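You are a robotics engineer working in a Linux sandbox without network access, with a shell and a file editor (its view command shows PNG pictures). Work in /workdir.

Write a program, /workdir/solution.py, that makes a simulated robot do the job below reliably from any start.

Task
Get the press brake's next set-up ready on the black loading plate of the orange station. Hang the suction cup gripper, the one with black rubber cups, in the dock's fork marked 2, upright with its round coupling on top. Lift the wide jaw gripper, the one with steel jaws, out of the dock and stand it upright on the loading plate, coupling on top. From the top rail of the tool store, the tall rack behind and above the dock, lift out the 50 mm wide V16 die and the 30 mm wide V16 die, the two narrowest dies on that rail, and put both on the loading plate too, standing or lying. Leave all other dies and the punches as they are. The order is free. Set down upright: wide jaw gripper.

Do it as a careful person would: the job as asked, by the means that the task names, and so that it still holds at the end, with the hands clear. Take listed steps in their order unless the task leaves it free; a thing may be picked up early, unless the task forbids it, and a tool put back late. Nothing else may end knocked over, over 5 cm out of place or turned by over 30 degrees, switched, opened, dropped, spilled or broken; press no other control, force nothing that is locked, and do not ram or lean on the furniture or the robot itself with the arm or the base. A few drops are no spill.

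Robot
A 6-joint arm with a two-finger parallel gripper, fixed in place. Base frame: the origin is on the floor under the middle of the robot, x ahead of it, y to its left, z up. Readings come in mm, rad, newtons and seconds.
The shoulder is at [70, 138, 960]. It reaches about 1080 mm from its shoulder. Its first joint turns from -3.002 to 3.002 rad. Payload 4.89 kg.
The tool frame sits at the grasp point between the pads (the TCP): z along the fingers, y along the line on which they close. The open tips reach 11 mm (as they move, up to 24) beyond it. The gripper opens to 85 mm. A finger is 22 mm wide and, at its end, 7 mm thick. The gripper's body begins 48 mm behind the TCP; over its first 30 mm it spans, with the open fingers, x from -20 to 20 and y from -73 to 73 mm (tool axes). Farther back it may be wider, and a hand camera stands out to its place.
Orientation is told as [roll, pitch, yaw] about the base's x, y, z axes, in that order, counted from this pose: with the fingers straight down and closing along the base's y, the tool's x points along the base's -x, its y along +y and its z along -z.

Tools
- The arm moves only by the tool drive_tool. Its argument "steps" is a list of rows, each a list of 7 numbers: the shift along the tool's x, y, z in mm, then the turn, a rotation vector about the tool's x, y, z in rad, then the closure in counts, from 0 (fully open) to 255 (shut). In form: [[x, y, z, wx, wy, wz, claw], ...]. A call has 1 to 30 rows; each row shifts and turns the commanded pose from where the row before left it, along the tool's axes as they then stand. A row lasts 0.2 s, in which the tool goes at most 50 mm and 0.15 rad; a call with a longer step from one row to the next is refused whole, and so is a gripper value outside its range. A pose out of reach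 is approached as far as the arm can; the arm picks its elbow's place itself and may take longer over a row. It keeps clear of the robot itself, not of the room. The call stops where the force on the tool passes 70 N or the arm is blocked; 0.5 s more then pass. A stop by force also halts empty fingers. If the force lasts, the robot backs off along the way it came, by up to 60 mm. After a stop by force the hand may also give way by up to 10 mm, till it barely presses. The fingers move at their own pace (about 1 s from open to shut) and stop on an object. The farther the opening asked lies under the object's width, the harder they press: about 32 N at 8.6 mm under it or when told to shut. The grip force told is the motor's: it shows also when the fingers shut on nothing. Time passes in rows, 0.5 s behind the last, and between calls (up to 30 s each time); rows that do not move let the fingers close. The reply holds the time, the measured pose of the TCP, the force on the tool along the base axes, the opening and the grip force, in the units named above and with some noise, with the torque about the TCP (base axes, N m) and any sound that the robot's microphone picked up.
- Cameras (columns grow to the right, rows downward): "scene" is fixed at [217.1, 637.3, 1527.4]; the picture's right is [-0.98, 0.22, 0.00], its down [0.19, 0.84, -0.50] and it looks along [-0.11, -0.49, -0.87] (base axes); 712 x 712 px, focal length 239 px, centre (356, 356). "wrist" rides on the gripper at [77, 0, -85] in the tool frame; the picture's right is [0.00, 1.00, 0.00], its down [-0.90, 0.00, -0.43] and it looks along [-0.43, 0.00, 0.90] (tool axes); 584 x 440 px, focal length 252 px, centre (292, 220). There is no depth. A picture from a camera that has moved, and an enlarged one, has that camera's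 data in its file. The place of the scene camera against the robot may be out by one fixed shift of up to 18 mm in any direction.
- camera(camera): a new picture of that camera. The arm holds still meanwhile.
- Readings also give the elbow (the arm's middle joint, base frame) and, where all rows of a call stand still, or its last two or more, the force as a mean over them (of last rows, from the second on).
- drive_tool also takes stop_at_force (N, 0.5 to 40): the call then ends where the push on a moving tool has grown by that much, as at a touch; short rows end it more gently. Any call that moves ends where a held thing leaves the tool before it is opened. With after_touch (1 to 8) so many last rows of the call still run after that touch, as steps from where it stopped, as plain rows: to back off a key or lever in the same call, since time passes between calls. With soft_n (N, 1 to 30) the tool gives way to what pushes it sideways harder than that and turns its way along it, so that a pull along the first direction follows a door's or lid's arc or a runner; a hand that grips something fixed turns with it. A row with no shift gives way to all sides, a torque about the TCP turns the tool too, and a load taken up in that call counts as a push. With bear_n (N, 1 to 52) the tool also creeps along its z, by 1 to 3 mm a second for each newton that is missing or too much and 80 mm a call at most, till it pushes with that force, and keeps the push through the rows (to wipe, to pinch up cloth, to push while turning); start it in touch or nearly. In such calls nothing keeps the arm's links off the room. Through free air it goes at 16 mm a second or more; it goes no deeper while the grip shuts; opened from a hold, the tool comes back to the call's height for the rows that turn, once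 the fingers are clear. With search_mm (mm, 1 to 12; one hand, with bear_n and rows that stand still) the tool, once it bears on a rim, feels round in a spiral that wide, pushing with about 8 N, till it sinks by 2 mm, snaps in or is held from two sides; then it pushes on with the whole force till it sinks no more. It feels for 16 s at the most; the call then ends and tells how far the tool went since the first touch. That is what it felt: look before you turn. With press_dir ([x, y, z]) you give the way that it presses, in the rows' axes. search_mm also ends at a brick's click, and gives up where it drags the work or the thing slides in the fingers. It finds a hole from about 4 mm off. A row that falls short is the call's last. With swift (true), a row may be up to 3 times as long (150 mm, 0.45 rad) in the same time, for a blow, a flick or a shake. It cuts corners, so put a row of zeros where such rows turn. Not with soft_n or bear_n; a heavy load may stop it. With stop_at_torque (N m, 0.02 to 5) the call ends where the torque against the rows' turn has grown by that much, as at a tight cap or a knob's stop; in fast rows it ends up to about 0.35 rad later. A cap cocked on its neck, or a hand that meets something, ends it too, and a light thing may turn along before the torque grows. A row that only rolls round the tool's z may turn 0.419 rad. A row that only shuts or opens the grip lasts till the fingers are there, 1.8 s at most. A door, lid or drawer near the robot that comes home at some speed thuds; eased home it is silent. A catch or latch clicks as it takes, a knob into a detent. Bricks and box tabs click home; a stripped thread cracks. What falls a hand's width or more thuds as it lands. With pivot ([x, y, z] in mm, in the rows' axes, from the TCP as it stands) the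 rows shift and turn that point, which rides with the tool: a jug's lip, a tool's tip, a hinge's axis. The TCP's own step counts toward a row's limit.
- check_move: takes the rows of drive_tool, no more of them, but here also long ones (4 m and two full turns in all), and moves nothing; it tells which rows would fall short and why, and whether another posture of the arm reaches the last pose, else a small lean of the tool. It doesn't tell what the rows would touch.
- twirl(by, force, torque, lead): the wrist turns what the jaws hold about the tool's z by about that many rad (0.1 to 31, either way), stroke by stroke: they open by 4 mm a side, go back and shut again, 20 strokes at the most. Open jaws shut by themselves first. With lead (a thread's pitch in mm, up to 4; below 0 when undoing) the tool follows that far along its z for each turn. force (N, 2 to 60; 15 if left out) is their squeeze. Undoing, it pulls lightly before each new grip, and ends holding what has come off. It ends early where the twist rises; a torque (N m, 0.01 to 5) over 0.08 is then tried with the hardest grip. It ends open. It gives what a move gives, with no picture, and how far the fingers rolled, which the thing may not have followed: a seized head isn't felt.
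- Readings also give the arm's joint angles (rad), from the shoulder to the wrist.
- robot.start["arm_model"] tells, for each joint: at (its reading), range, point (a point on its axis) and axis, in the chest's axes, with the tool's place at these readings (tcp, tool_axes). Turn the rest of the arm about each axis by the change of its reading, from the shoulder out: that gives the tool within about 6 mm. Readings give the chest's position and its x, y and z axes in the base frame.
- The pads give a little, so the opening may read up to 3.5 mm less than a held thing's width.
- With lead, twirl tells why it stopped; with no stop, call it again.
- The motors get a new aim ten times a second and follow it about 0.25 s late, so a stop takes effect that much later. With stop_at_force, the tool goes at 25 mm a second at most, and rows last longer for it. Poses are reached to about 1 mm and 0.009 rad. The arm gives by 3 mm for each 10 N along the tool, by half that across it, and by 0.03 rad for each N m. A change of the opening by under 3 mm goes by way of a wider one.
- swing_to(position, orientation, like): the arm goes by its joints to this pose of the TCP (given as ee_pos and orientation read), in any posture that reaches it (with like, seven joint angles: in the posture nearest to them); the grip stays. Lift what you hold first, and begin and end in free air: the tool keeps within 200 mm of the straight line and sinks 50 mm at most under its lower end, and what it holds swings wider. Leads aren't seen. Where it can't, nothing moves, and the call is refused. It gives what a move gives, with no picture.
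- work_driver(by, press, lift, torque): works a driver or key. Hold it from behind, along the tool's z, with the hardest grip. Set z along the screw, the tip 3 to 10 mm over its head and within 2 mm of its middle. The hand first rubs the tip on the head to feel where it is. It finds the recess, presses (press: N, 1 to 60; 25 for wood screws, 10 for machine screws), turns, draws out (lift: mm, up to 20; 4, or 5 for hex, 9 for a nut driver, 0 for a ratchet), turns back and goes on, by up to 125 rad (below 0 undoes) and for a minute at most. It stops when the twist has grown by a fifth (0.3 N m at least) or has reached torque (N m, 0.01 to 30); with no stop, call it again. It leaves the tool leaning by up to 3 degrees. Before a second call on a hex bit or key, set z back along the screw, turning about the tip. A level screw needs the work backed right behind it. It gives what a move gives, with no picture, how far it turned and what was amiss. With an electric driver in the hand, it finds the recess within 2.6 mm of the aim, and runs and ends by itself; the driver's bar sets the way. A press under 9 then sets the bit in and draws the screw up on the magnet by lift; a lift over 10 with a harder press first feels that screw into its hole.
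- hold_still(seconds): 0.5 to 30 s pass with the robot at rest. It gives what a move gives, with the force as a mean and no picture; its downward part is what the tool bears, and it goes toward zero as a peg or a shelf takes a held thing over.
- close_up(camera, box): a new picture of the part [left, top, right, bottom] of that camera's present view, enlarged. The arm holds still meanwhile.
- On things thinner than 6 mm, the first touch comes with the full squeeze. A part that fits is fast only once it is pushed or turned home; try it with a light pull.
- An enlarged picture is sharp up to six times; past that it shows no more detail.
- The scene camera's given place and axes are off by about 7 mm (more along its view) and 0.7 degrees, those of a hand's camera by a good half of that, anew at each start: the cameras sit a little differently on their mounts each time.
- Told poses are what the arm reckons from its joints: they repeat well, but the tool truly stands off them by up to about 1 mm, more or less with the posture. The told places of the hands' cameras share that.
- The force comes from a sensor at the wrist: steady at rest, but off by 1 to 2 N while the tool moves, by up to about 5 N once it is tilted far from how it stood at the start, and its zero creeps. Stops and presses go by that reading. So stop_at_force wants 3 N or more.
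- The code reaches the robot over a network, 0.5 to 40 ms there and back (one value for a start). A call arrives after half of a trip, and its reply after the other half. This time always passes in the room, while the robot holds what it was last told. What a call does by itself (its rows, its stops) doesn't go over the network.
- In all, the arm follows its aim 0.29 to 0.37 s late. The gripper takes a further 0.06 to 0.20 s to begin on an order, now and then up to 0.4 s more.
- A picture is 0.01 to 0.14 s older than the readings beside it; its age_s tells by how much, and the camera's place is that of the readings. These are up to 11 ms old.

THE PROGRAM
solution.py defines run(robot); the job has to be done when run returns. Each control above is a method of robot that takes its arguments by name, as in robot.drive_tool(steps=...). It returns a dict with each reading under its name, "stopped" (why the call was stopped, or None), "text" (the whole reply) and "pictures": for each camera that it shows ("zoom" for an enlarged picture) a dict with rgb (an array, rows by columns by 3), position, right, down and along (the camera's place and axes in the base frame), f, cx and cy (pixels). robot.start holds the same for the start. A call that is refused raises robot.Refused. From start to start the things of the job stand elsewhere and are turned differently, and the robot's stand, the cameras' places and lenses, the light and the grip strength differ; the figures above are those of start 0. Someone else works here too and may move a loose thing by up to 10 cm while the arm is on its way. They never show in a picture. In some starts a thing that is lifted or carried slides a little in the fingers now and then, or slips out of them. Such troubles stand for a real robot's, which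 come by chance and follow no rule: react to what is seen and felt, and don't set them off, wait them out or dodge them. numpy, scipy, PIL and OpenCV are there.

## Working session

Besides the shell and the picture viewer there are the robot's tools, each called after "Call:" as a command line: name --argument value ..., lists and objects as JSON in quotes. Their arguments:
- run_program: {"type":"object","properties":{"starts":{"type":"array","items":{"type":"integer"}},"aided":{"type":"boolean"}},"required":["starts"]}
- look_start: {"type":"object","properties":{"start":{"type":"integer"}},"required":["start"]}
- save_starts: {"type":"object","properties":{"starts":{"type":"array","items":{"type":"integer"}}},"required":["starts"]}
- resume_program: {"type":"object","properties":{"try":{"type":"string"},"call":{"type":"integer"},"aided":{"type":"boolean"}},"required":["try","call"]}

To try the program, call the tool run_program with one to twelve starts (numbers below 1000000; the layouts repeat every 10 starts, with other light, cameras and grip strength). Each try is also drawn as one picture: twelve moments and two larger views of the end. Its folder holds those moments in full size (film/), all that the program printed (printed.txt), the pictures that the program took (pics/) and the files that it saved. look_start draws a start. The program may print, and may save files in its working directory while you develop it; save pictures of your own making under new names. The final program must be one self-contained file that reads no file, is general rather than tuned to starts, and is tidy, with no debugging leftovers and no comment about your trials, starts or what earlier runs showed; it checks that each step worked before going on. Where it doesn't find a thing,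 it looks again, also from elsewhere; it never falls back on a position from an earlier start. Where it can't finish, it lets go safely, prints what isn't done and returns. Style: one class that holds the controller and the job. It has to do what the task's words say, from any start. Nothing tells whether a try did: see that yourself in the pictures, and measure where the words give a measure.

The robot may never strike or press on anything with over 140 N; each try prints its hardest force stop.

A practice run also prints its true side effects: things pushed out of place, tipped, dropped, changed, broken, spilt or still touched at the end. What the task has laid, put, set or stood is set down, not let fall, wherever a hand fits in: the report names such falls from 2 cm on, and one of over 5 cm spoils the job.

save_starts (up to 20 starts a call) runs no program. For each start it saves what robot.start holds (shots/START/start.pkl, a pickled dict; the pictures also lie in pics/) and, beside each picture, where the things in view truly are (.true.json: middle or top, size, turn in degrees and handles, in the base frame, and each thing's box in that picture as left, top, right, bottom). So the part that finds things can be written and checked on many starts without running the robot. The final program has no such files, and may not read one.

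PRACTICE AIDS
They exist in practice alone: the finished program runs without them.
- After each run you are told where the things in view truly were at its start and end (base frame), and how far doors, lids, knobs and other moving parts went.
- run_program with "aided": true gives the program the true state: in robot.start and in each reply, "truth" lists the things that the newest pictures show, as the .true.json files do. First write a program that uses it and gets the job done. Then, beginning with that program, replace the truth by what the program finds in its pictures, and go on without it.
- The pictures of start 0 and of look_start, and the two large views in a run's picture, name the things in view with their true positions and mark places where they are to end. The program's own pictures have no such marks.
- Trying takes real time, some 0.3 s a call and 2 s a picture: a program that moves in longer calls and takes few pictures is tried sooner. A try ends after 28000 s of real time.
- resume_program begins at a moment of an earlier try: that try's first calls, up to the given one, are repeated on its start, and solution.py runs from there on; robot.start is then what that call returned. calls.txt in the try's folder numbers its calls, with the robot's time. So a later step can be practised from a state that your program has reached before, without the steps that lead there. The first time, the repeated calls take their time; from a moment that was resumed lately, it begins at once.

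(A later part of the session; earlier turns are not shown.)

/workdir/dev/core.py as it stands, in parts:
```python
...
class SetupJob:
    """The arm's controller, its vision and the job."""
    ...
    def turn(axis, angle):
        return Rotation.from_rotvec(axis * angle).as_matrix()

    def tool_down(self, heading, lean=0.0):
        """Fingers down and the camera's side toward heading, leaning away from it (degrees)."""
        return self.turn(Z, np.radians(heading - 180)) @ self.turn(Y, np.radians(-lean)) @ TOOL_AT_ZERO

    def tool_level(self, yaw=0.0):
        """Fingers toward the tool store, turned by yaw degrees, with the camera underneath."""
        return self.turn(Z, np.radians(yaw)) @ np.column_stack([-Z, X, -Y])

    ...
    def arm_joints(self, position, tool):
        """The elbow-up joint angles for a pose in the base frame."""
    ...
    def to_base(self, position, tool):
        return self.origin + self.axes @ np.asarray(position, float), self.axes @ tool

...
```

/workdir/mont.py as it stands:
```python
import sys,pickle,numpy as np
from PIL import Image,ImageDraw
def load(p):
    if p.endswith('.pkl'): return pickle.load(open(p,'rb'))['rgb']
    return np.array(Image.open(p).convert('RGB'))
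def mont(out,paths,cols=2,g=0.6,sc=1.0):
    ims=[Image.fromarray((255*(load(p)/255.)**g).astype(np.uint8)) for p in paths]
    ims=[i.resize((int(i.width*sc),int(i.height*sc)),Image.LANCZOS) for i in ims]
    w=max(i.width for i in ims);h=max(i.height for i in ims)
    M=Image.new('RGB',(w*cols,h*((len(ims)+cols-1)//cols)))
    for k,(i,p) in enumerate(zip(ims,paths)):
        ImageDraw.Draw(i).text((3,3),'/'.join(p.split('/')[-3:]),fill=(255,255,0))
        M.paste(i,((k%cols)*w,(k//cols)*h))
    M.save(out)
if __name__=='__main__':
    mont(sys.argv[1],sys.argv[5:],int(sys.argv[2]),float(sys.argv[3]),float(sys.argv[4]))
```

View /workdir/start0/pics/000_scene.png

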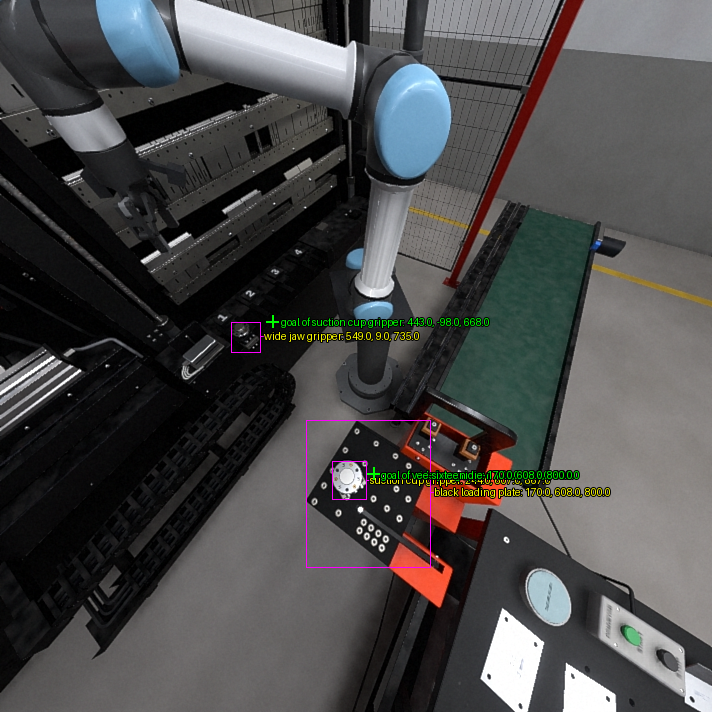

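```bash
cd /workdir; cat runs/030_start30/printed.txt | cut -c1-220; ls runs/030_start30
```

```text
 216.1 rest/set_opening/experiment                [-356.8 -899.8 1460.1] e [0. 0. 0.] F [3.4 0.1 0.3] T [ 0.11  0.07 -0.45] w 59.1 0.0  
 218.1 move/experiment                            [-388.4 -993.3 1418.2] e [ 0.1  0.2 -0.8] F [3.5 0.2 0.8] T [ 0.2   0.07 -0.5 ] w 59.1 0.0  
 220.6 feel/experiment/run                        [ -388.8 -1032.6  1418.2] e [-0.3  0.8 -0.8] F [ 3.7  0.4 -0.1] T [ 0.06  0.08 -0.53] w 59.1 0.1  
 222.2 rest/set_opening/experiment                [ -388.1 -1033.2  1418.2] e [ 0.4  0.2 -0.8] F [3.5 0.8 0.6] T [ 0.18  0.14 -0.29] w 49.9 23.8  
  pic 1 wrist 252
   HELD vee-sixteen die [50.0, 28.0, 160.0] in tool [4.6 0.5 8.4] yaw -135.0 tilt 0 {'foot_top_z': [1335.0, 1495.0]}
 226.8 experiment/run/<module>                    [ -429.6 -1032.7  1420.8] e [-1.   0.7 -1.3] F [-0.8  0.7 -0.1] T [-0.04  0.08 -0.4 ] w 49.9 24.0  
  pic 2 wrist 252
   HELD vee-sixteen die [50.0, 28.0, 160.0] in tool [5.2 0.1 8.1] yaw -136.0 tilt 35 {'foot_top_z': [1339.0, 1498.0]}
 229.8 experiment/run/<module>                    [ -428.9 -1034.2  1456.6] e [-0.4 -0.8 -1.5] F [  2.5   0.1 -15.9] T [ 0.14  0.1  -0.36] w 49.9 24.2  
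  pic 3 wrist 252
   HELD vee-sixteen die [50.0, 28.0, 160.0] in tool [5.  0.3 7.4] yaw -136.0 tilt 35 {'foot_top_z': [1374.0, 1534.0]}
 232.6 move/experiment                            [-429.1 -904.4 1455.7] e [-0.2 -0.2 -0.9] F [  2.8  -0.1 -14.9] T [ 0.3   0.08 -0.38] w 49.9 24.2  
  pic 4 wrist 252
   HELD vee-sixteen die [50.0, 28.0, 160.0] in tool [4.2 0.6 7.7] yaw -136.0 tilt 35 {'foot_top_z': [1374.0, 1533.0]}
 235.3 move/experiment                            [-379.7 -850.2 1430.1] e [ 0.3 -0.2  0.1] F [  3.1   0.6 -14.8] T [ 0.28  0.08 -0.43] w 49.9 23.5  
  pic 5 wrist 252
   HELD vee-sixteen die [50.0, 28.0, 160.0] in tool [5.2 0.4 7.7] yaw -135.0 tilt 80 {'foot_top_z': [1393.0, 1470.0]}
[-0.815, -0.335, 0.0, 1.981, 3.215, 1.538, 1.396]
 238.9 move/experiment                            [-328.9 -699.3 1300.7] e [1.1 0.7 0.7] F [  0.8  -0.  -15. ] T [ 0.19  0.12 -0.06] w 49.9 23.2  
  pic 6 wrist 252
   HELD vee-sixteen die [50.0, 28.0, 160.0] in tool [5.7 1.3 7.1] yaw 135.0 tilt 90 {'foot_top_z': [1270.0, 1325.0]}
[-0.562, -0.604, 0.0, 1.929, 2.093, 1.723, 1.731]
 248.8 move/experiment                            [ -45.1  -58.5 1102.9] e [2.9 1.5 2.9] F [  0.9  -0.4 -16.2] T [0.03 0.1  0.05] w 49.9 23.2  
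 250.5 move/experiment                            [ -48.2  -60.2 1101. ] e [-0.2 -0.2  1. ] F [  0.8  -1.  -15.7] T [0.08 0.15 0.13] w 49.9 23.7  
  pic 7 wrist 252
   HELD vee-sixteen die [50.0, 28.0, 160.0] in tool [5.6 1.  7.3] yaw -135.0 tilt 90 {'foot_top_z': [1070.0, 1126.0]}
[1.251, -0.087, 0.0, 2.126, 2.77, 1.895, 1.915]
 254.1 move/experiment                            [ -47.6  -24.  1001.1] e [ 0.4 -0.   1.1] F [  0.6  -1.2 -16.6] T [0.16 0.06 0.01] w 49.9 24.3  
  pic 8 wrist 252
   HELD vee-sixteen die [50.0, 28.0, 160.0] in tool [5.4 0.5 7.5] yaw -135.0 tilt 90 {'foot_top_z': [981.0, 1010.0]}
 257.1 move/experiment                            [-47.7 -24.1 881.1] e [ 0.3 -0.1  1.1] F [  0.3  -0.6 -15.6] T [0.06 0.02 0.  ] w 49.9 23.7  
  pic 9 wrist 252
   HELD vee-sixteen die [50.0, 28.0, 160.0] in tool [5.5 0.5 7.5] yaw -135.0 tilt 90 {'foot_top_z': [860.0, 889.0]}
 265.9 feel/experiment/run                        [-47.4 -23.3 820.4] e [0. 0. 0.] F [  0.3  -0.7 -15.2] T [0.04 0.01 0.  ] w 49.9 23.7 stopped in row 6: the force on the tool changed by as much as was asked; the command
  pic 10 wrist 252
   HELD vee-sixteen die [50.0, 28.0, 160.0] in tool [5.4 0.9 7.8] yaw -135.0 tilt 90 {'foot_top_z': [800.0, 828.0]}
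 267.5 rest/set_opening/experiment                [-47.3 -23.2 820.4] e [0.1 0.1 0. ] F [ 0.6 -0.2  0.1] T [0.05 0.06 0.  ] w 58.9 0.2  
 270.1 move/experiment                            [-47.9 -24.7 899.8] e [ 0.1 -0.7 -0.2] F [ 0.3 -0.1 -0.8] T [0.04 0.02 0.01] w 58.9 0.0  
  pic 11 wrist 252
calls.txt
film
film.png
pics
printed.txt
solution.py
v001.pkl
v002.pkl
v003.pkl
v004.pkl
v005.pkl
v006.pkl
v007.pkl
v008.pkl
v009.pkl
v010.pkl
v011.pkl
```

```bash
cd /workdir; cat runs/018_start39/printed.txt | cut -c1-170 | grep -v "^  pic"
```

```text
   4.5 move/view_from                             [ -98.1  -44.7 1148.6] e [-0.5 -0.1 -0.2] F [ 0.7 -1.  -0.2] w 85.3  
   8.6 move/view_from                             [   9.8   25.2 1060.4] e [-0.5 -0.1 -1. ] F [ 0.6 -1.   0.1] w 85.3  
  12.0 move/view_from                             [ -57.7   -0.3 1049.2] e [ 0.2 -0.2 -0.4] F [ 0.6 -0.9 -0.1] w 85.3  
  16.7 move/view_from                             [  53.5 -160.5 1006.2] e [ 0.   0.3 -0. ] F [ 0.4 -0.6  0.1] w 85.3  
  20.4 move/view_from                             [  39.5   26.4 1060.7] e [-0.7  0.2 -0.6] F [ 0.7 -1.7  1.5] w 85.3  
    calibrated 0.23 [ -6.05   4.91 -10.2   -0.46  -0.57   1.9 ] [168.48 607.44   0.11] 45.11
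  27.6 move/view_from                             [-306.4 -690.4  977.7] e [-0.2 -0.3  0.2] F [ 0.7 -0.7  0. ] w 85.3  
  31.8 move/view_from                             [-284.3 -739.   982.6] e [ 0.1 -0.3 -0.1] F [ 0.5 -0.1  0.4] w 85.3  
    calibrated 0.23 [-5.96  4.99 -9.96 -0.5  -0.53  1.88] [168.47 607.45   0.11] 45.1
    seat [-306.06 -691.85  790.  ] [array([-305.83, -783.34,  800.  ]), array([-306.06, -783.35,  800.  ])]
    coupling 0.18 [-315.56 -700.85  790.  ]
  33.8 move/rise                                  [-283.9 -738.6 1050.1] e [0.2 0.5 0.1] F [ 0.7 -1.1  0.1] w 85.3  
  39.9 move/view_from                             [  17.   -11.9 1095.1] e [-1.1  0.5 -0.5] F [-0.  -0.8  0.1] w 85.3  
    coupling 0.88 [  8.2  74.4 922. ]
  42.1 move/hang_suction_gripper                  [   7.1   74.2 1021.9] e [-1.1 -0.2 -0.1] F [ 0.6 -0.6  0.1] w 85.3  
  43.4 rest/set_opening/grip_coupling             [   7.1   74.2 1021.8] e [-1.1 -0.2 -0.2] F [ 0.8 -0.8  0.7] w 85.3  
  45.1 move/grip_coupling                         [  7.4  74.4 981.6] e [-0.8 -0.  -0.4] F [ 0.5 -0.1 -0.1] w 85.3  
    coupling 0.86 [  7.7  74.4 922. ]
  46.9 move/grip_coupling                         [  6.8  74.  956.8] e [-0.9 -0.4 -0.2] F [ 0.8 -0.1  0.6] w 85.3  
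  49.4 feel/grip_coupling/hang_suction_gripper    [  6.9  74.  916.2] e [-0.8 -0.4 -0.1] F [ 0.4 -0.6 -0.1] w 85.3  
  51.3 rest/set_opening/grip_coupling             [  7.   74.  916.5] e [-0.7 -0.4  0.2] F [ 2.1 -2.8  0.8] w 67.3  
  53.2 feel/hang_suction_gripper/run              [  6.3  74.3 941.1] e [-0.8  0.2 -0.4] F [ 0.5 -0.2 -8. ] w 67.3  
  55.1 move/rise                                  [   5.2   74.3 1019.3] e [-1.1  0.1 -0.7] F [ 0.3 -0.8 -9.1] w 67.3  
  62.7 move/hang_suction_gripper                  [-306.  -597.5  920.2] e [ 0.1 -0.7  0.2] F [ 1.3 -0.4 -7.6] w 67.3  
  64.8 move/hang_suction_gripper                  [-306.5 -597.6  810.6] e [-0.4 -0.8  0.6] F [ 0.3 -0.7 -7.3] w 67.3  
    coupling 0.69 [-303.5  -597.11  814.59]
    held offset [3.  0.5 4. ]
  67.0 move/hang_suction_gripper                  [-308.8 -613.   792.7] e [ 0.3 -0.7  0.7] F [ 0.8 -0.1 -8.8] w 67.3  
  70.5 feel/hang_suction_gripper/run              [-308.8 -681.8  791.9] e [ 0.2 -0.5 -0.1] F [ 0.4 -0.8 -8.2] w 67.3  
  71.4 feel/set_down/hang_suction_gripper         [-308.6 -681.6  790.5] e [ 0.4 -0.3  0.5] F [ 0.3 -0.  -8.5] w 67.3  
  73.8 feel/set_down/hang_suction_gripper         [-308.5 -681.8  785. ] e [0. 0. 0.] F [ 0.1 -0.4 -8.7] w 67.3 stopped in row 10: the force on the tool changed by as muc
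    set down [ 0.58 -0.4  -1.01]
  75.4 rest/set_opening/hang_suction_gripper      [-308.4 -681.5  785. ] e [0.1 0.2 0. ] F [-0.3  1.1  1.5] w 75.5  
  77.3 move/rise                                  [-308.6 -680.8  849.2] e [-0.1  0.7 -0.8] F [ 0.2 -0.6 -0.3] w 75.5  
  79.2 rest/set_opening/grip_coupling             [-308.6 -680.8  849.1] e [-0.1  0.7 -0.9] F [-0.5 -0.4 -0.2] w 76.8  
  81.0 move/grip_coupling                         [-306.6 -680.6  849. ] e [-0.6  0.2 -1. ] F [-0.1 -0.3 -0.1] w 76.8  
    coupling 0.86 [-307.56 -681.35  790.  ]
  82.7 move/grip_coupling                         [-307.5 -681.3  824.1] e [ 0.1  0.  -0.9] F [0.2 0.1 0.5] w 76.8  
  84.6 feel/grip_coupling/shift_in_fork           [-307.7 -681.3  795.7] e [-0.1  0.1 -0.6] F [0.  0.  0.3] w 76.8  
  86.3 rest/set_opening/grip_coupling             [-307.7 -681.3  795.9] e [-0.1  0.1 -0.4] F [ 0.1 -1.3  0.3] w 67.7  
  87.6 feel/shift_in_fork/hang_suction_gripper    [-307.8 -681.2  797.3] e [-0.2  0.2 -4. ] F [ 0.3 -0.6 -7.5] w 67.7  
  89.5 feel/shift_in_fork/hang_suction_gripper    [-306.6 -691.9  800.6] e [-0.5 -0.  -0.7] F [ 0.8 -0.7 -8.1] w 67.7  
  90.4 feel/set_down/shift_in_fork                [-306.5 -692.1  800. ] e [-0.5 -0.2 -0.3] F [ 0.6 -0.  -8.6] w 67.7  
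  92.6 feel/set_down/shift_in_fork                [-306.2 -692.2  796.3] e [0. 0. 0.] F [ 0.1 -0.3 -7.7] w 67.7 stopped in row 8: the force on the tool changed by as much
    set down [-0.17 -0.37 -0.  ]
  94.2 rest/set_opening/shift_in_fork             [-306.7 -691.9  795.9] e [-0.4  0.3 -0.4] F [0.2 0.1 0.4] w 77.2  
  96.1 move/rise                                  [-306.5 -692.2  870.1] e [ 0.1 -0.3  0.1] F [ 0.5 -0.9 -0.1] w 77.2  
    coupling 0.88 [-306.06 -692.35  790.  ]
  97.6 rest/set_opening/hang_suction_gripper      [-306.5 -692.2  870. ] e [ 0.1 -0.3 -0. ] F [ 0.8 -0.8 -0.3] w 85.3  
 100.1 move/rise                                  [-307.2 -692.  1050.1] e [-0.6  0.2  0.1] F [ 0.6 -0.4 -0.7] w 85.3  
 103.9 move/go_to_rack_hub                        [-330.6 -699.5 1250.2] e [-0.6  0.5  0.2] F [ 1.  -1.4 -0.2] w 85.3  
 105.2 rest/set_opening/fetch_die                 [-330.6 -699.5 1250.1] e [-0.6  0.5  0.1] F [ 0.6 -1.1 -0.5] w 85.3  
 109.1 move/measure_die                           [-390.2 -898.8 1460.3] e [-0.2  1.2  0.3] F [-0.3 -1.7 -1.6] w 85.3  
    dies [[-430.4, -402.5], [-379.8, -331.6], [-326.8, -228.9], [-223.9, -200.0]]
 111.0 rest/set_opening/fetch_die                 [-390.1 -898.9 1460.1] e [-0.1  1.1  0.1] F [-0.3 -1.6 -1.4] w 38.8  
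 113.2 move/fetch_die                             [-416.4 -986.3 1420.4] e [0.  1.4 0.4] F [-0.6 -1.5 -0.7] w 38.8  
 115.5 feel/fetch_die/run                         [ -416.  -1026.6  1420.4] e [0.5 1.  0.4] F [ 0.1 -1.4 -1. ] w 38.8  
 117.2 rest/set_opening/fetch_die                 [ -416.1 -1026.6  1420.4] e [0.3 1.  0.4] F [-0.4 -1.4 -0.7] w 29.9  
 119.7 feel/fetch_die/run                         [ -416.  -1026.6  1459.1] e [ 0.5  1.  -0.9] F [ -0.2  -2.3 -10.8] w 29.9  
 122.2 move/fetch_die                             [-416.4 -899.3 1459.6] e [ 0.   0.7 -0.4] F [  0.4  -1.8 -10. ] w 29.9  
 126.3 move/go_to_rack_hub                        [-330.7 -698.8 1250. ] e [-0.7  1.2 -0. ] F [-0.1 -1.2 -8.8] w 29.9  
 133.0 move/fetch_die                             [  50.6  -22.3 1048.4] e [-2.4  1.7 -1.6] F [ 0.5 -0.9 -8.9] w 29.9  
 134.7 move/fetch_die                             [  53.4  -24.  1049.7] e [ 0.4 -0.  -0.3] F [ 0.4 -0.4 -9.9] w 29.9  
 137.0 move/fetch_die                             [ 53.6 -24.1 874.8] e [ 0.6 -0.1 -0.2] F [ 0.2 -0.4 -8.6] w 29.9  
 139.6 feel/set_down/fetch_die                    [ 53.1 -24.3 830. ] e [ 0.1 -0.3 -0.3] F [-0.1 -0.2 -8.9] w 29.9  
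 141.6 feel/set_down/fetch_die                    [ 53.2 -24.  827.1] e [0. 0. 0.] F [ 0.2 -0.1 -8. ] w 29.9 stopped in row 7: the force on the tool changed by as much as
    set down [0.19 0.02 0.78]
 143.1 rest/set_opening/fetch_die                 [ 53.  -24.3 827.4] e [-0.1 -0.3  0.3] F [-0.1 -0.6  0.3] w 39.4  
 145.4 move/fetch_die                             [ 52.9 -24.5 877.5] e [-0.1 -0.3  0.1] F [ 0.8 -0.  -1.3] w 39.4  
 147.7 move/rise                                  [  53.3  -25.  1050.4] e [ 0.4 -0.5  0.4] F [ 0.1 -0.6 -0.1] w 39.4  
 149.6 rest/set_opening/fetch_die                 [  53.3  -25.  1050.4] e [ 0.4 -0.5  0.4] F [-0.3 -0.7 -0.6] w 85.3  
 156.4 move/go_to_rack_hub                        [-328.2 -701.  1250.9] e [ 1.8 -1.   0.9] F [ 0.3 -0.7  0.7] w 85.3  
 158.1 move/go_to_rack_hub                        [-329.4 -700.  1250. ] e [ 0.6 -0.  -0. ] F [ 0.7 -1.7  0.1] w 85.3  
 159.4 rest/set_opening/fetch_die                 [-329.4 -700.  1250. ] e [ 0.6 -0.  -0. ] F [ 0.8 -1.6  0.5] w 85.3  
 163.3 move/measure_die                           [-390.1 -899.5 1460.8] e [-0.1  0.5  0.8] F [-0.6 -1.6 -0.8] w 85.3  
    dies [[-379.9, -331.9], [-326.9, -228.9], [-224.0, -200.0]]
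 165.1 rest/set_opening/slide_die                 [-389.9 -899.4 1460.6] e [0.1 0.6 0.6] F [-0.1 -2.  -1.3] w 75.1  
 167.6 move/slide_die                             [-364.8 -966.8 1383.6] e [0.3 0.2 0.6] F [-0.7 -1.1 -1.6] w 75.1  
 169.9 move/slide_die                             [ -365.  -1026.4  1383.5] e [0.1 0.6 0.5] F [-0.5 -0.5 -2.5] w 75.1  
 173.2 feel/slide_die/fetch_die                   [ -364.7 -1037.7  1383.6] e [0. 0. 0.] F [ 0.   1.  -2.2] w 75.5 stopped in row 14: the force on the tool changed by as 
    touch [ -326.01 -1026.67  1383.59]
    slide [ -326.01 -1027.94  1383.89] [-1.54  7.36 -4.3 ] None
    slide [ -330.61 -1028.86  1384.49] [-0.21  3.61 -0.9 ] None
    slide [ -332.73 -1029.7   1384.99] [ 4.68  7.63 -2.  ] None
    slide [ -335.92 -1030.47  1385.49] [ 6.8   7.06 -0.3 ] None
    slide [ -346.88 -1032.93  1385.39] [ 6.73  6.14 -0.5 ] None
    slide [ -355.8  -1035.32  1385.09] [6.37 6.49 0.2 ] None
 199.6 feel/slide_die/fetch_die                   [ -397.  -1041.9  1383.8] e [-3.8 -3.9 -1.3] F [-0.2 -1.9 -1.9] w 75.1  
 201.7 move/slide_die                             [ -412.4 -1023.8  1382.1] e [-3.7 -3.1 -1.7] F [-0.5 -1.1 -1.6] w 75.1  
 203.4 move/slide_die                             [ -408.9 -1020.1  1384.4] e [-0.2  0.5  0.6] F [-0.3 -0.6 -2.9] w 75.1  
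 205.3 move/slide_die                             [-408.8 -970.1 1384.7] e [0.1 0.1 0.3] F [-0.6 -2.  -1.4] w 75.1  
 206.8 rest/set_opening/fetch_die                 [-408.8 -970.1 1384.7] e [0.1 0.1 0.3] F [-0.6 -1.5 -1.9] w 85.3  
 209.3 move/measure_die                           [-356.2 -898.8 1459.7] e [-0.4  1.2 -0.3] F [ 0.1 -2.5 -1.4] w 85.3  
    dies [[-410.5, -362.8], [-326.9, -228.6], [-223.6, -200.0]]
 211.1 rest/set_opening/fetch_die                 [-356.3 -898.8 1459.7] e [-0.4  1.2 -0.3] F [-0.2 -1.9 -2. ] w 59.2  
 213.2 move/fetch_die                             [-386.8 -989.9 1420.8] e [-0.2  0.5  0.8] F [-0.3 -1.1 -0.8] w 59.2  
 215.7 feel/fetch_die/run                         [ -386.4 -1029.6  1420.4] e [0.3 0.8 0.4] F [-0.6 -1.1 -2.3] w 59.2  
 217.6 rest/set_opening/fetch_die                 [ -386.5 -1029.6  1420.4] e [0.1 0.8 0.4] F [-0.6 -0.2 -1.1] w 50.0  
 221.0 feel/fetch_die/run                         [ -386.1 -1029.3  1460.2] e [0.6 1.1 0.2] F [ -1.   -1.1 -17.3] w 50.0  
 223.5 move/fetch_die                             [-387.4 -899.8 1459.7] e [-0.8  0.2 -0.3] F [ -1.   -2.1 -16.3] w 50.0  
 228.3 move/go_to_rack_hub                        [-330.9 -699.2 1249.2] e [-0.9  0.8 -0.8] F [ -0.2  -0.2 -15.5] w 50.0  
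 234.5 move/fetch_die                             [ -50.3  -22.6 1047.8] e [-2.3  1.4 -2.2] F [  0.5  -0.4 -14.7] w 50.0  
 236.2 move/fetch_die                             [ -47.2  -24.2 1050.1] e [ 0.8 -0.2  0.1] F [ -0.5   0.1 -15.9] w 50.0  
 238.5 move/fetch_die                             [-47.5 -24.5 875.2] e [ 0.5 -0.5  0.2] F [  0.8  -0.3 -15.3] w 50.0  
 241.2 feel/set_down/fetch_die                    [-47.5 -24.5 827.9] e [ 0.5 -0.5  0.3] F [  0.8  -0.5 -15.3] w 50.0  
 243.5 feel/set_down/fetch_die                    [-47.6 -24.3 824.8] e [0. 0. 0.] F [  0.1  -0.3 -14.3] w 50.0 stopped in row 9: the force on the tool changed by as much
    set down [ 0.42 -0.3   1.21]
 245.0 rest/set_opening/fetch_die                 [-47.7 -24.6 825. ] e [-0.1 -0.3  0.2] F [ 0.4  0.2 -0.4] w 59.5  
 247.3 move/fetch_die                             [-48.1 -24.8 874.4] e [-0.4 -0.2 -0.6] F [ 0.6  0.1 -0.4] w 59.5  
 249.6 move/rise                                  [ -48.6  -25.2 1049.7] e [-0.6 -0.4 -0.3] F [ 0.3 -0.1 -0.9] w 59.5  
 251.5 rest/set_opening/fetch_die                 [ -48.6  -25.2 1049.7] e [-0.6 -0.4 -0.3] F [-0.2 -0.2 -1.2] w 85.3  
 256.9 move/view_from                             [-193.4 -685.7  983.5] e [ 1.  -0.3  0.7] F [ 0.3 -0.1  0.6] w 85.3  
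    coupling 0.86 [-155.26 -691.85  790.  ]
 259.0 move/fetch_wide_jaw_gripper                [-154.7 -692.4  890.2] e [ 0.6 -0.6  0.2] F [ 1.4 -0.7  0.4] w 85.3  
 260.5 rest/set_opening/grip_coupling             [-154.7 -692.4  890.2] e [ 0.6 -0.6  0.2] F [ 1.1 -0.6  0.7] w 77.2  
 262.2 move/grip_coupling                         [-154.6 -692.5  850.2] e [ 0.6 -0.6  0.2] F [ 0.3 -0.1  0.6] w 77.2  
    coupling 0.83 [-156.26 -691.35  790.  ]
 264.0 move/grip_coupling                         [-155.3 -691.5  826. ] e [ 0.9 -0.1  1. ] F [ 0.   0.  -0.4] w 77.2  
 265.9 feel/grip_coupling/shift_in_fork           [-155.1 -691.6  796.9] e [ 1.2 -0.3  0.6] F [ 1.3 -0.   0.9] w 77.2  
 267.6 rest/set_opening/grip_coupling             [-155.2 -691.6  797. ] e [ 1.1 -0.3  0.7] F [-0.5  2.3  3. ] w 68.0  
 268.9 feel/shift_in_fork/fetch_wide_jaw_gripper  [-155.3 -691.5  798.6] e [ 0.9 -0.1 -2.7] F [ -0.1  -0.1 -11.4] w 68.0  
 270.8 feel/shift_in_fork/fetch_wide_jaw_gripper  [-153.8 -680.8  801.6] e [1.4 0.  0.3] F [ -0.1  -0.5 -10.9] w 68.0  
 271.7 feel/set_down/shift_in_fork                [-153.7 -681.   800.5] e [ 1.6 -0.1  0.2] F [  0.3  -0.7 -10.9] w 68.0  
 273.8 feel/set_down/shift_in_fork                [-153.6 -680.8  796.9] e [0. 0. 0.] F [ 0.5 -0.9 -8.4] w 68.0 stopped in row 7: the force on the tool changed by as much
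    set down [1.71 0.04 0.6 ]
 275.2 rest/set_opening/shift_in_fork             [-154.3 -680.9  797.3] e [-0.8 -0.1  0.4] F [ 0.4  0.3 -0.5] w 77.5  
 277.2 move/rise                                  [-155.3 -680.9  850.3] e [-0.9 -0.1  0.3] F [ 0.2 -0.5 -0.6] w 77.5  
 279.1 rest/set_opening/grip_coupling             [-155.3 -680.9  850.3] e [-0.9 -0.1  0.3] F [ 0.4 -0.4 -0.4] w 76.5  
 280.8 move/grip_coupling                         [-155.3 -680.9  850.3] e [ 0.  -0.1  0.3] F [ 0.4 -0.1 -0.3] w 76.5  
    coupling 0.83 [-154.76 -680.85  790.  ]
 282.6 move/grip_coupling                         [-155.3 -681.2  825.3] e [-0.6 -0.3  0.3] F [-0.1  0.1  0. ] w 76.5  
 285.1 feel/grip_coupling/fetch_wide_jaw_gripper  [-155.5 -681.   784.9] e [-0.7 -0.2  0.6] F [ 0.4 -0.5  0.9] w 76.5  
 287.0 rest/set_opening/grip_coupling             [-155.5 -681.   785. ] e [-0.7 -0.2  0.7] F [ 0.3 -1.8  0.2] w 67.7  
 288.3 feel/fetch_wide_jaw_gripper/run            [-155.4 -680.7  785.6] e [-0.6  0.2 -3.7] F [ 0.1 -0.4 -9.3] w 67.7  
 292.4 feel/fetch_wide_jaw_gripper/run            [-155.8 -601.4  789.3] e [-1.  -0.6 -0. ] F [ -0.4  -0.4 -10.5] w 67.7  
 294.3 move/fetch_wide_jaw_gripper                [-156.2 -561.2  849.5] e [-0.5  0.2  0.2] F [ -0.1  -1.2 -11.4] w 67.7  
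 296.6 move/rise                                  [-156.5 -561.2 1020.3] e [-0.3  0.   0.3] F [ -0.1   0.  -11.4] w 67.7  
 302.1 move/fetch_wide_jaw_gripper                [   5.3   78.  1020.9] e [-1.7 -0.  -1.1] F [  0.4  -0.5 -10.5] w 67.7  
 303.8 move/fetch_wide_jaw_gripper                [   6.5   78.5 1021.7] e [-0.5  0.5 -0.3] F [  0.1  -0.3 -11. ] w 67.7  
 305.7 move/fetch_wide_jaw_gripper                [  7.1  77.9 971.9] e [ 0.1 -0.1 -0.1] F [  0.1  -0.1 -10.7] w 67.7  
    coupling 0.72 [  7.11  79.93 975.89]
    held offset [0. 2. 4.]
 307.7 move/fetch_wide_jaw_gripper                [  6.8  75.7 952.7] e [-0.2 -0.3 -0.3] F [  0.2  -0.4 -10.3] w 67.7  
 309.8 feel/set_down/fetch_wide_jaw_gripper       [  7.3  75.9 922.4] e [ 0.3 -0.1  0.4] F [  0.6   0.5 -11. ] w 67.7  
 312.3 feel/set_down/fetch_wide_jaw_gripper       [  7.1  75.8 917.2] e [0. 0. 0.] F [ 0.8 -1.1 -8.5] w 67.7 stopped in row 10: the force on the tool changed by as much a
    set down [ 0.11 -0.2  -0.81]
 314.0 rest/set_opening/fetch_wide_jaw_gripper    [  7.1  75.8 917.2] e [0. 0. 0.] F [ 1.2 -0.6  0.2] w 84.7  
 316.5 move/fetch_wide_jaw_gripper                [  7.1  75.7 987.3] e [-0.  -0.1  0.1] F [ 0.1 -0.4 -0.1] w 85.3  
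    coupling 0.81 [  7.  77. 922.]
 318.9 move/rise                                  [   7.5   76.2 1150.7] e [0.4 0.6 0.7] F [ 1.  -0.  -0.7] w 85.3  
```

```bash
cd /workdir; ls runs/018_start39/*.pkl | wc -l; grep -n "pic " runs/018_start39/printed.txt | awk '{printf "%s ", $0}'; python3 mont.py v/a.png 2 0.6 1.0 runs/030_start30/v001.pkl runs/030_start30/v003.pkl runs/030_start30/v009.pkl runs/030_start30/v011.pkl; cat runs/018_start39/calls.txt | head -5; python3 -c "
import json;d=json.load(open('shots/5/pics/000_scene.true.json')) if __import__('os').path.exists('shots/5/pics/000_scene.true.json') else None;print(d)"; ls shots shots/5
```

```text
27
2:  pic 1 wrist 370 4:  pic 2 wrist 446 6:  pic 3 wrist 647 8:  pic 4 wrist 607 10:  pic 5 wrist 441 13:  pic 6 wrist 688 15:  pic 7 wrist 844 21:  pic 8 wrist 295 26:  pic 9 wrist 571 35:  pic 10 wrist 521 47:  pic 11 wrist 774 59:  pic 12 wrist 845 66:  pic 13 wrist 320 74:  pic 14 wrist 252 79:  pic 15 wrist 252 87:  pic 16 wrist 553 92:  pic 17 wrist 318 111:  pic 18 wrist 318 119:  pic 19 wrist 252 124:  pic 20 wrist 252 132:  pic 21 wrist 553 134:  pic 22 wrist 530 139:  pic 23 wrist 780 153:  pic 24 wrist 780 165:  pic 25 wrist 521 174:  pic 26 wrist 814 177:  pic 27 wrist 252 1 4.5 s drive_tool
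2 4.5 s close_up
3 8.6 s drive_tool
4 8.6 s close_up
5 12.0 s drive_tool
{'time_s': 0.0, 'things': [{'name': 'suction cup gripper', 'centre': [766.0, -258.0, 867.0], 'size': [68.0, 68.0, 134.0], 'yaw': 123.0, 'tilt': 0, 'foot_top_z': [800.0, 934.0], 'box': [479, 294, 537, 350]}, {'name': 'second gripper fork', 'top': [8.0, -549.0, 668.0], 'size': [90.0, 80.0], 'yaw': 135.0}, {'name': 'wide jaw gripper', 'centre': [115.0, -655.0, 735.0], 'size': [68.0, 68.0, 134.0], 'yaw': 135.0, 'tilt': 0, 'foot_top_z': [668.0, 802.0], 'box': [159, 501, 230, 555]}, {'name': 'black loading plate', 'top': [714.0, -276.0, 800.0], 'size': [150.0, 220.0], 'yaw': 135.0, 'box': [414, 302, 556, 423]}]}
shots:
0
1
10
11
12
13
14
15
16
17
18
19
2
20
21
22
23
24
25
26
27
28
29
3
4
5
6
7
8
9

shots/5:
pics
start.pkl
```

View /workdir/v/a.png

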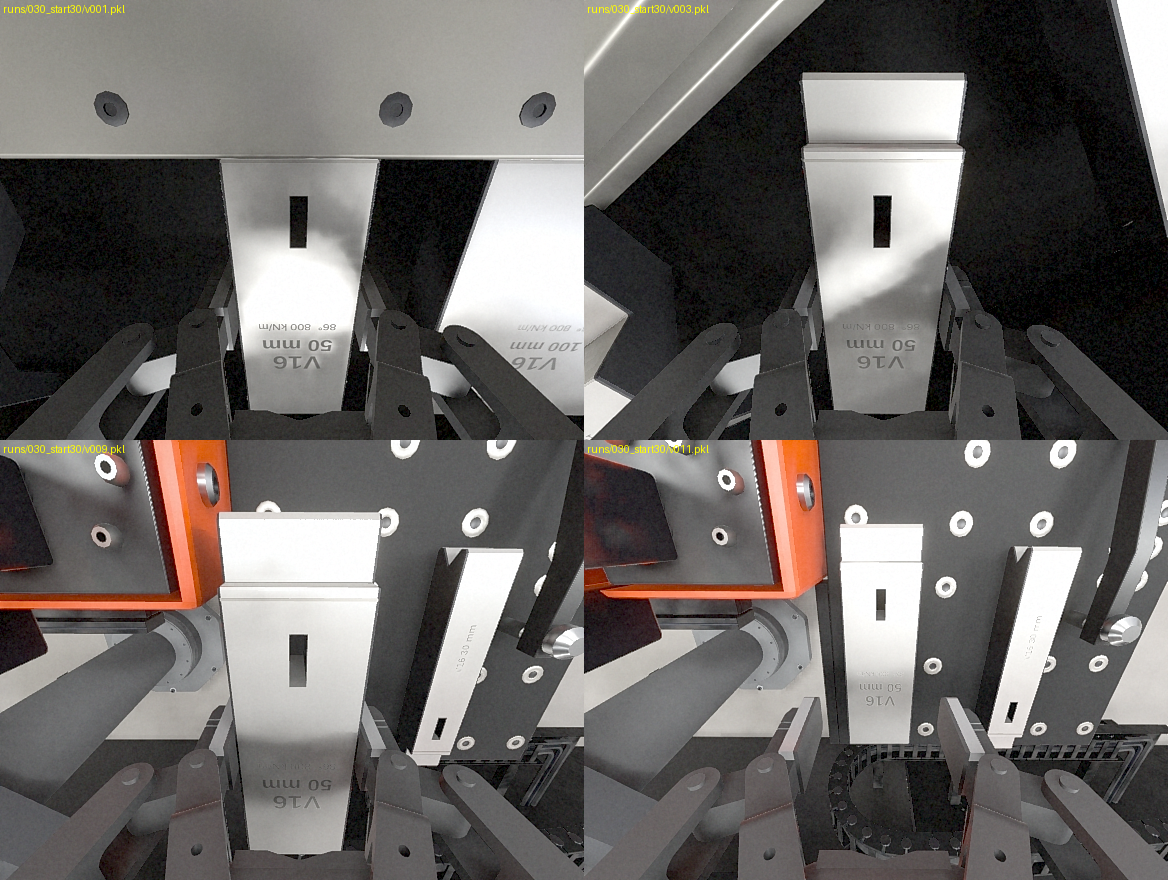

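```bash
cd /workdir; grep -v "^  pic" runs/018_start31/printed.txt | cut -c1-260 | sed -n 10,50p; cat runs/023_start31/printed.txt | cut -c1-260 | tail -30; ls runs/018_start31 runs/018_start31/film
```

```text
    calibrated 0.33 [ 8.73 -1.78 -0.36  1.9  -3.66 -2.81] [547.21 311.15  -0.02] 0.15
    seat [-306.26 -691.86  790.  ] [array([-305.68, -783.22,  800.  ]), array([-306.26, -783.36,  800.  ])]
    coupling 0.17 [-316.76 -701.36  790.  ]
  34.6 move/rise                                  [-278.6 -741.5 1049.7] e [ 0.2 -0.7 -0.3] F [ 0.4 -0.5 -2. ] w 85.2  
  40.5 move/view_from                             [  18.5  -11.  1096. ] e [-0.3  0.3  0.5] F [ 0.8 -0.1 -0.2] w 85.2  
    coupling 0.78 [ 71.4 -48.  922. ]
  42.8 move/hang_suction_gripper                  [  71.2  -48.  1021.7] e [-0.2 -0.  -0.3] F [0. 0. 0.] w 85.2  
  44.1 rest/set_opening/grip_coupling             [  71.1  -47.9 1021.8] e [-0.3  0.1 -0.2] F [0.1 0.1 0. ] w 85.2  
  45.8 move/grip_coupling                         [ 71.2 -47.9 981.8] e [-0.2  0.1 -0.2] F [ 0.3 -0.4  0. ] w 85.2  
    coupling 0.83 [ 71.9 -48.  922. ]
  47.6 move/grip_coupling                         [ 71.7 -47.6 957.3] e [-0.2  0.4  0.3] F [ 0.2 -0.1  0.4] w 85.2  
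  50.1 feel/grip_coupling/hang_suction_gripper    [ 71.4 -47.8 917.2] e [-0.5  0.2  0.9] F [ 0.3 -0.2  0. ] w 85.2  
  51.9 rest/set_opening/grip_coupling             [ 71.8 -48.7 916.6] e [-0.1 -0.7  0.3] F [ 1.  -2.7  0.1] w 67.7  
  53.8 feel/hang_suction_gripper/run              [ 71.6 -48.5 941.6] e [-0.2  0.2 -0. ] F [-0.2 -0.1 -9. ] w 67.7  
  56.7 move/rise                                  [  71.1  -48.4 1020.7] e [0. 0. 0.] F [-0.1 -0.5 -0.5] w 0.0 stopped in row 6: the held thing left the tool; the commanded pose is now the measured one 
Traceback (most recent call last):
  File "solution.py", line 689, in run
    job.run()
    ~~~~~~~^^
  File "solution.py", line 654, in run
    self.hang_suction_gripper()
    ~~~~~~~~~~~~~~~~~~~~~~~~~^^
  File "solution.py", line 524, in hang_suction_gripper
    self.rise(1020)
    ~~~~~~~~~^^^^^^
  File "solution.py", line 191, in rise
    self.move([*self.position[:2], height])
    ~~~~~~~~~^^^^^^^^^^^^^^^^^^^^^^^^^^^^^^
  File "solution.py", line 164, in move
    raise RuntimeError(f"a move was stopped: {self.reading['stopped']}")
RuntimeError: a move was stopped: stopped in row 6: the held thing left the tool; the commanded pose is now the measured one

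clock: 56.7
ee_pos: [618.4, 262.9, 1020.7]
orientation: [0.0, 0.002, 1.051]
contact_force: [-0.1, -0.5, -0.5]
wrist_torque: [0.05, -0.02, 0.01]
gripper_width: 0.0
grip_force: 26.4
joint angles: [0.222, 0.298, 0.0, 1.541, 1.836, 1.571, -0.829]
elbow: [179.9, 34.0, 1365.9]
  52.1 move/experiment                            [ 71.4 -48.3 925.2] e [-0.1 -0.6 -0.9] F [-0.2 -0.1 -0.7] T [ 0.01 -0.04  0.  ] w 85.2 0.2  
  53.9 rest/set_opening/experiment                [ 71.8 -48.7 925.7] e [ 0.3 -1.  -0.4] F [ 0.4 -0.4 -0.5] T [ 0.04  0.01 -0.01] w 67.7 33.8  
  56.4 feel/experiment/run                        [ 71.8 -48.7 925.6] e [0.  0.  7.9] F [-4.1  1.5 16.6] T [0.08 0.11 0.  ] w 68.0 34.9  
  57.7 feel/experiment/run                        [ 71.8 -48.8 925.4] e [-0.  -0.1  9.8] F [-5.4  1.3 20.8] T [0.07 0.08 0.01] w 67.7 34.4  
  59.0 feel/experiment/run                        [ 71.8 -48.8 923.9] e [ 0.   0.  10.5] F [-5.6  1.2 22.3] T [0.1  0.12 0.08] w 67.7 34.4  
  60.6 feel/experiment/run                        [ 72.2 -48.4 920.6] e [ 0.4  0.4 10.7] F [-6.2  1.1 22.7] T [0.07 0.11 0.11] w 67.7 33.9  
  62.5 feel/experiment/run                        [ 72.2 -47.9 915.1] e [ 0.   0.5 10.5] F [-5.4  0.6 22.1] T [0.17 0.14 0.13] w 67.7 33.9  
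  65.1 rest/set_opening/experiment                [ 72.2 -47.8 915.1] e [ 0.   0.6 10.5] F [ 0.5 -0.5 -0.2] T [0.06 0.07 0.02] w 84.8 0.1  
  67.8 move/experiment                            [ 72.  -48.9 956.9] e [ 0.5 -1.2 -0.2] F [ 0.3 -0.  -0.5] T [-0.01  0.04  0.  ] w 84.8 0.1  
runs/018_start31:
calls.txt
film
film.png
pics
printed.txt
solution.py
v001.pkl
v002.pkl
v003.pkl
v004.pkl
v005.pkl
v006.pkl
v007.pkl
v008.pkl
v009.pkl

runs/018_start31/film:
00_0s.png
01_5s.png
02_13s.png
03_13s.png
04_21s.png
05_28s.png
06_35s.png
07_41s.png
08_46s.png
09_46s.png
10_52s.png
11_57s.png
```

```bash
cd /workdir; for s in 30 32 33 34 35 36 37 38; do echo "== $s"; grep -v "^  pic" runs/018_start$s/printed.txt | cut -c1-200 | grep -E "held offset|set down|Error|coupling 0\.[0-4]|left" ; done
```

```text
== 30
    coupling 0.23 [-315.71 -700.62  790.  ]
    coupling 0.14 [ 48.  -69.2 922. ]
    held offset [ 0.5 -0.5  5. ]
    set down [ 0.4   0.12 -0.21]
    set down [-0.41  0.17 -0.11]
    set down [ 0.26  0.09 -1.83]
    set down [ 0.21 -0.58 47.8 ]
    raise RuntimeError("the held thing met something on its way down")
RuntimeError: the held thing met something on its way down
== 32
    coupling 0.17 [-317.61 -701.06  790.  ]
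    held offset [ 4.  -0.5  4. ]
    set down [-0.2   0.25 -1.22]
    set down [ 0.4   0.65 -0.01]
    set down [0.42 0.11 0.96]
    set down [0.92 0.03 1.2 ]
    set down [-0.6  -1.38  0.09]
    raise RuntimeError("the wide jaw gripper could not be gripped")
RuntimeError: the wide jaw gripper could not be gripped
== 33
    coupling 0.18 [-315.14 -690.33  790.  ]
    held offset [2.5 0.  3. ]
    set down [-0.28  0.33 -1.73]
    set down [-0.04  0.5  -0.42]
    set down [0.61 0.08 0.55]
    raise RuntimeError(f"the {width:.0f} mm die could not be gripped")
RuntimeError: the 50 mm die could not be gripped
== 34
    raise RuntimeError("a pose is out of the arm's reach")
RuntimeError: a pose is out of the arm's reach
== 35
    coupling 0.16 [-317.15 -702.52  790.  ]
    held offset [1.5 0.5 4. ]
    set down [ 0.12  7.7  -1.  ]
    raise RuntimeError("the arm fell short of a pose")
RuntimeError: the arm fell short of a pose
== 36
    raise RuntimeError("a pose is out of the arm's reach")
RuntimeError: a pose is out of the arm's reach
== 37
    coupling 0.17 [-316.83 -701.61  790.  ]
    held offset [ 1.5 -0.5  4. ]
    set down [ 0.14  1.65 -1.13]
    set down [-0.89 -0.36  0.88]
    set down [-0.76  0.18 -0.55]
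    set down [-0.31  0.9   0.59]
    set down [ 0.5  -0.14 -0.02]
    raise RuntimeError("the wide jaw gripper could not be gripped")
RuntimeError: the wide jaw gripper could not be gripped
== 38
    coupling 0.2 [-316.11 -702.18  790.  ]
    coupling 0.19 [  4.3   7.8 922. ]
    held offset [ 2.5 -0.5  1. ]
    set down [ 1.04  0.03 -1.06]
    set down [-0.47  0.36  0.45]
    set down [-0.63  0.92  4.53]
    set down [ 0.32  1.64 40.76]
    raise RuntimeError("the held thing met something on its way down")
RuntimeError: the held thing met something on its way down
```

```bash
cd /workdir; cat > lay.py <<'EOF'
import numpy as np,sys,importlib
sys.path.insert(0,'dev')
import core; from core import *
np.set_printoptions(precision=2,suppress=True,linewidth=200)
LAY={0:(45,(170,608)),1:(0,(550,310)),2:(0,(700,260)),3:(45,(99,538)),4:(45,(276,715)),5:(-45,(714,-276)),6:(45,(311,679)),7:(45,(240,608))}
def job(k):
    j=SetupJob.__new__(SetupJob); r,o=LAY[k]; j.origin=np.array([*o,0.]); j.axes=j.turn(Z,np.radians(r)); return j
def q(j,p,T):
    try: return j.arm_joints(*j.to_base(p,T))
    except RuntimeError: return np.full(6,np.nan)
if __name__=='__main__':
  for k in LAY:
    j=job(k); print('layout',k)
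    T=j.tool_level(36); c=T@[0,37.8,14]
    P={'look':([-390,-900,1460],j.tool_level()),'grip30':([-416,-1031,1419],j.tool_level()),'roll30':([-450,-1031,1455],j.turn(Y,-.5)@j.tool_level()),'out30':([-450,-900,1455],j.turn(Y,-.5)@j.tool_level()),
       'hook pre':(np.array([-325.5,-956,1383])-c,T),'hook':(np.array([-325.5,-1026,1383])-c,T),'hook end':(np.array([-356,-1035,1383])-c,T),'retreat':(np.array([-368,-1010,1383])-c,T),'retreat2':(np.array([-368,-960,1383])-c,T),
       'p80':([-380,-850,1430],j.turn(Y,-1.4)@j.tool_level()),'hub':([-330,-700,1300],j.turn(X,np.radians(45))@j.turn(Y,-np.radians(90))@j.tool_level()),'over':([-48,-60,1100],j.turn(Y,-np.radians(45))@j.tool_down(90)),'down':([-48,-24,820],j.tool_down(90)),'down30':([53,-24,820],j.tool_down(90))}
    for n,(p,T) in P.items(): print('  %-9s'%n,q(j,p,T))
EOF
python3 lay.py
```

```text
layout 0
  look      [-0.84 -0.22  1.83  3.18  1.52 -0.  ]
  grip30    [-0.88  0.09  1.64  3.31  1.47 -0.  ]
  roll30    [-0.96  0.07  1.58  3.22  1.39  0.5 ]
  out30     [-1.04 -0.26  1.87  3.18  1.31  0.5 ]
  hook pre  [-1.11  0.04  1.79  3.4   0.62 -0.  ]
  hook      [-1.06  0.21  1.6   3.38  0.67 -0.  ]
  hook end  [-1.12  0.24  1.57  3.37  0.61 -0.  ]
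  retreat   [-1.16  0.18  1.64  3.39  0.57 -0.  ]
  retreat2  [-1.2   0.06  1.77  3.4   0.52  0.  ]
  p80       [-0.81 -0.33  1.98  3.22  1.55  1.4 ]
  hub       [-0.56 -0.6   1.94  2.11  1.73  1.73]
  over      [ 1.24 -0.08  2.13  2.78  1.89  1.91]
  down      [1.17 0.43 1.95 2.38 1.57 1.95]
  down30    [1.11 0.59 1.68 2.27 1.57 1.89]
layout 1
  look      [-1.67 -0.13  1.76  3.2   1.47 -0.  ]
  grip30    [-1.7   0.19  1.54  3.29  1.44 -0.  ]
  roll30    [-1.77  0.17  1.47  3.2   1.37  0.5 ]
  out30     [-1.85 -0.16  1.79  3.2   1.29  0.5 ]
  hook pre  [-1.9   0.15  1.68  3.39  0.61 -0.  ]
  hook      [-1.86  0.31  1.47  3.35  0.66 -0.  ]
  hook end  [-1.91  0.34  1.43  3.34  0.61 -0.  ]
  retreat   [-1.95  0.28  1.51  3.36  0.57 -0.  ]
  retreat2  [-1.99  0.16  1.66  3.39  0.53 -0.  ]
  p80       [-1.65 -0.24  1.92  3.25  1.49  1.4 ]
  hub       [-1.46 -0.54  1.92  2.16  1.65  1.65]
  over      [ 0.37 -0.19  2.22  2.78  1.83  1.84]
  down      [0.32 0.36 2.06 2.42 1.57 1.89]
  down30    [0.26 0.52 1.8  2.32 1.57 1.84]
layout 2
  look      [-1.3   0.14  1.48  3.19  1.84 -0.  ]
  grip30    [-1.41  0.41  1.24  3.22  1.74 -0.  ]
  roll30    [-1.47  0.37  1.2   3.14  1.67  0.5 ]
  out30     [-1.43  0.07  1.58  3.22  1.71  0.5 ]
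  hook pre  [-1.57  0.31  1.48  3.35  0.94 -0.  ]
  hook      [-1.57  0.47  1.24  3.28  0.94 -0.  ]
  hook end  [-1.62  0.48  1.23  3.28  0.89 -0.  ]
  retreat   [-1.65  0.41  1.33  3.31  0.87 -0.  ]
  retreat2  [-1.66  0.29  1.49  3.36  0.86 -0.  ]
  p80       [-1.24  0.06  1.65  3.28  1.9   1.4 ]
  hub       [-1.05 -0.19  1.69  2.21  1.93  1.96]
  over      [0.15 0.07 1.99 2.84 1.68 1.68]
  down      [0.17 0.56 1.72 2.29 1.57 1.74]
  down30    [0.14 0.75 1.39 2.14 1.57 1.71]
layout 3
  look      [-1.18 -0.28  1.87  3.16  1.18 -0.  ]
  grip30    [-1.12  0.07  1.67  3.31  1.24 -0.  ]
  roll30    [-1.19  0.06  1.58  3.22  1.16  0.5 ]
  out30     [-1.37 -0.27  1.88  3.18  0.98  0.5 ]
  hook pre  [-1.33  0.07  1.76  3.4   0.39 -0.  ]
  hook      [-1.26  0.23  1.57  3.37  0.47 -0.  ]
  hook end  [-1.3   0.27  1.52  3.36  0.42 -0.  ]
  retreat   [-1.35  0.22  1.59  3.38  0.38 -0.  ]
  retreat2  [-1.41  0.11  1.72  3.4   0.31  0.  ]
  p80       [-1.23 -0.42  2.04  3.19  1.13  1.4 ]
  hub       [-1.14 -0.78  1.98  1.95  1.32  1.32]
  over      [ 1.39 -0.27  2.27  2.69  1.98  2.02]
  down      [1.25 0.29 2.17 2.46 1.57 2.03]
  down30    [1.17 0.44 1.94 2.38 1.57 1.95]
layout 4
  look      [-0.4  -0.02  1.65  3.21  1.96 -0.  ]
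  grip30    [-0.55  0.22  1.49  3.28  1.81 -0.  ]
  roll30    [-0.62  0.17  1.46  3.2   1.74  0.5 ]
  out30     [-0.56 -0.11  1.75  3.21  1.8   0.5 ]
  hook pre  [-0.74  0.11  1.72  3.4   0.98 -0.  ]
  hook      [-0.75  0.26  1.53  3.37  0.98 -0.  ]
  hook end  [-0.81  0.27  1.53  3.37  0.92 -0.  ]
  retreat   [-0.84  0.2   1.61  3.38  0.89 -0.  ]
  retreat2  [-0.84  0.09  1.74  3.4   0.88 -0.  ]
  p80       [-0.32 -0.08  1.79  3.28  2.04  1.4 ]
  hub       [-0.07 -0.29  1.75  2.11  2.05  2.12]
  over      [1.12 0.2  1.82 2.79 1.8  1.81]
  down      [1.09 0.67 1.53 2.2  1.57 1.87]
  down30    [1.05 0.86 1.18 2.04 1.57 1.83]
layout 5
  look      [-2.04  0.15  1.47  3.19  1.88 -0.  ]
  grip30    [-2.16  0.41  1.24  3.22  1.77 -0.  ]
  roll30    [-2.22  0.37  1.21  3.15  1.71  0.5 ]
  out30     [-2.18  0.07  1.57  3.22  1.75  0.5 ]
  hook pre  [-2.32  0.3   1.48  3.36  0.98 -0.  ]
  hook      [-2.33  0.46  1.25  3.29  0.97 -0.  ]
  hook end  [-2.38  0.47  1.25  3.29  0.92 -0.  ]
  retreat   [-2.4   0.4   1.34  3.32  0.9  -0.  ]
  retreat2  [-2.41  0.28  1.51  3.36  0.89 -0.  ]
  p80       [-1.98  0.07  1.64  3.28  1.94  1.4 ]
  hub       [-1.78 -0.17  1.67  2.2   1.96  2.  ]
  over      [-0.62  0.11  1.94  2.83  1.68  1.69]
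  down      [-0.61  0.6   1.66  2.26  1.57  1.74]
  down30    [-0.63  0.79  1.31  2.1   1.57  1.72]
layout 6
  look      [-0.45  0.08  1.55  3.2   1.91 -0.  ]
  grip30    [-0.57  0.33  1.35  3.25  1.78 -0.  ]
  roll30    [-0.64  0.29  1.32  3.17  1.72  0.5 ]
  out30     [-0.59 -0.    1.65  3.22  1.77  0.5 ]
  hook pre  [-0.75  0.22  1.59  3.38  0.98 -0.  ]
  hook      [-0.75  0.38  1.37  3.33  0.97 -0.  ]
  hook end  [-0.81  0.38  1.37  3.32  0.92 -0.  ]
  retreat   [-0.83  0.32  1.46  3.35  0.89 -0.  ]
  retreat2  [-0.84  0.2   1.61  3.38  0.89 -0.  ]
  p80       [-0.38  0.01  1.71  3.28  1.98  1.4 ]
  hub       [-0.16 -0.22  1.71  2.17  2.    2.04]
  over      [1.02 0.15 1.9  2.82 1.74 1.74]
  down      [1.01 0.63 1.61 2.24 1.57 1.8 ]
  down30    [0.98 0.81 1.26 2.08 1.57 1.77]
layout 7
  look      [-0.69 -0.05  1.69  3.2   1.66 -0.  ]
  grip30    [-0.77  0.24  1.47  3.28  1.59 -0.  ]
  roll30    [-0.84  0.21  1.41  3.19  1.52  0.5 ]
  out30     [-0.86 -0.11  1.75  3.21  1.49  0.5 ]
  hook pre  [-0.97  0.17  1.65  3.39  0.76 -0.  ]
  hook      [-0.94  0.34  1.44  3.34  0.79 -0.  ]
  hook end  [-1.    0.35  1.41  3.34  0.73 -0.  ]
  retreat   [-1.03  0.29  1.5   3.36  0.7  -0.  ]
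  retreat2  [-1.06  0.17  1.64  3.39  0.67 -0.  ]
  p80       [-0.65 -0.15  1.85  3.27  1.71  1.4 ]
  hub       [-0.43 -0.41  1.85  2.19  1.82  1.83]
  over      [ 1.08 -0.06  2.11  2.82  1.78  1.78]
  down      [1.05 0.46 1.9  2.36 1.57 1.84]
  down30    [1.01 0.63 1.61 2.24 1.57 1.8 ]
```

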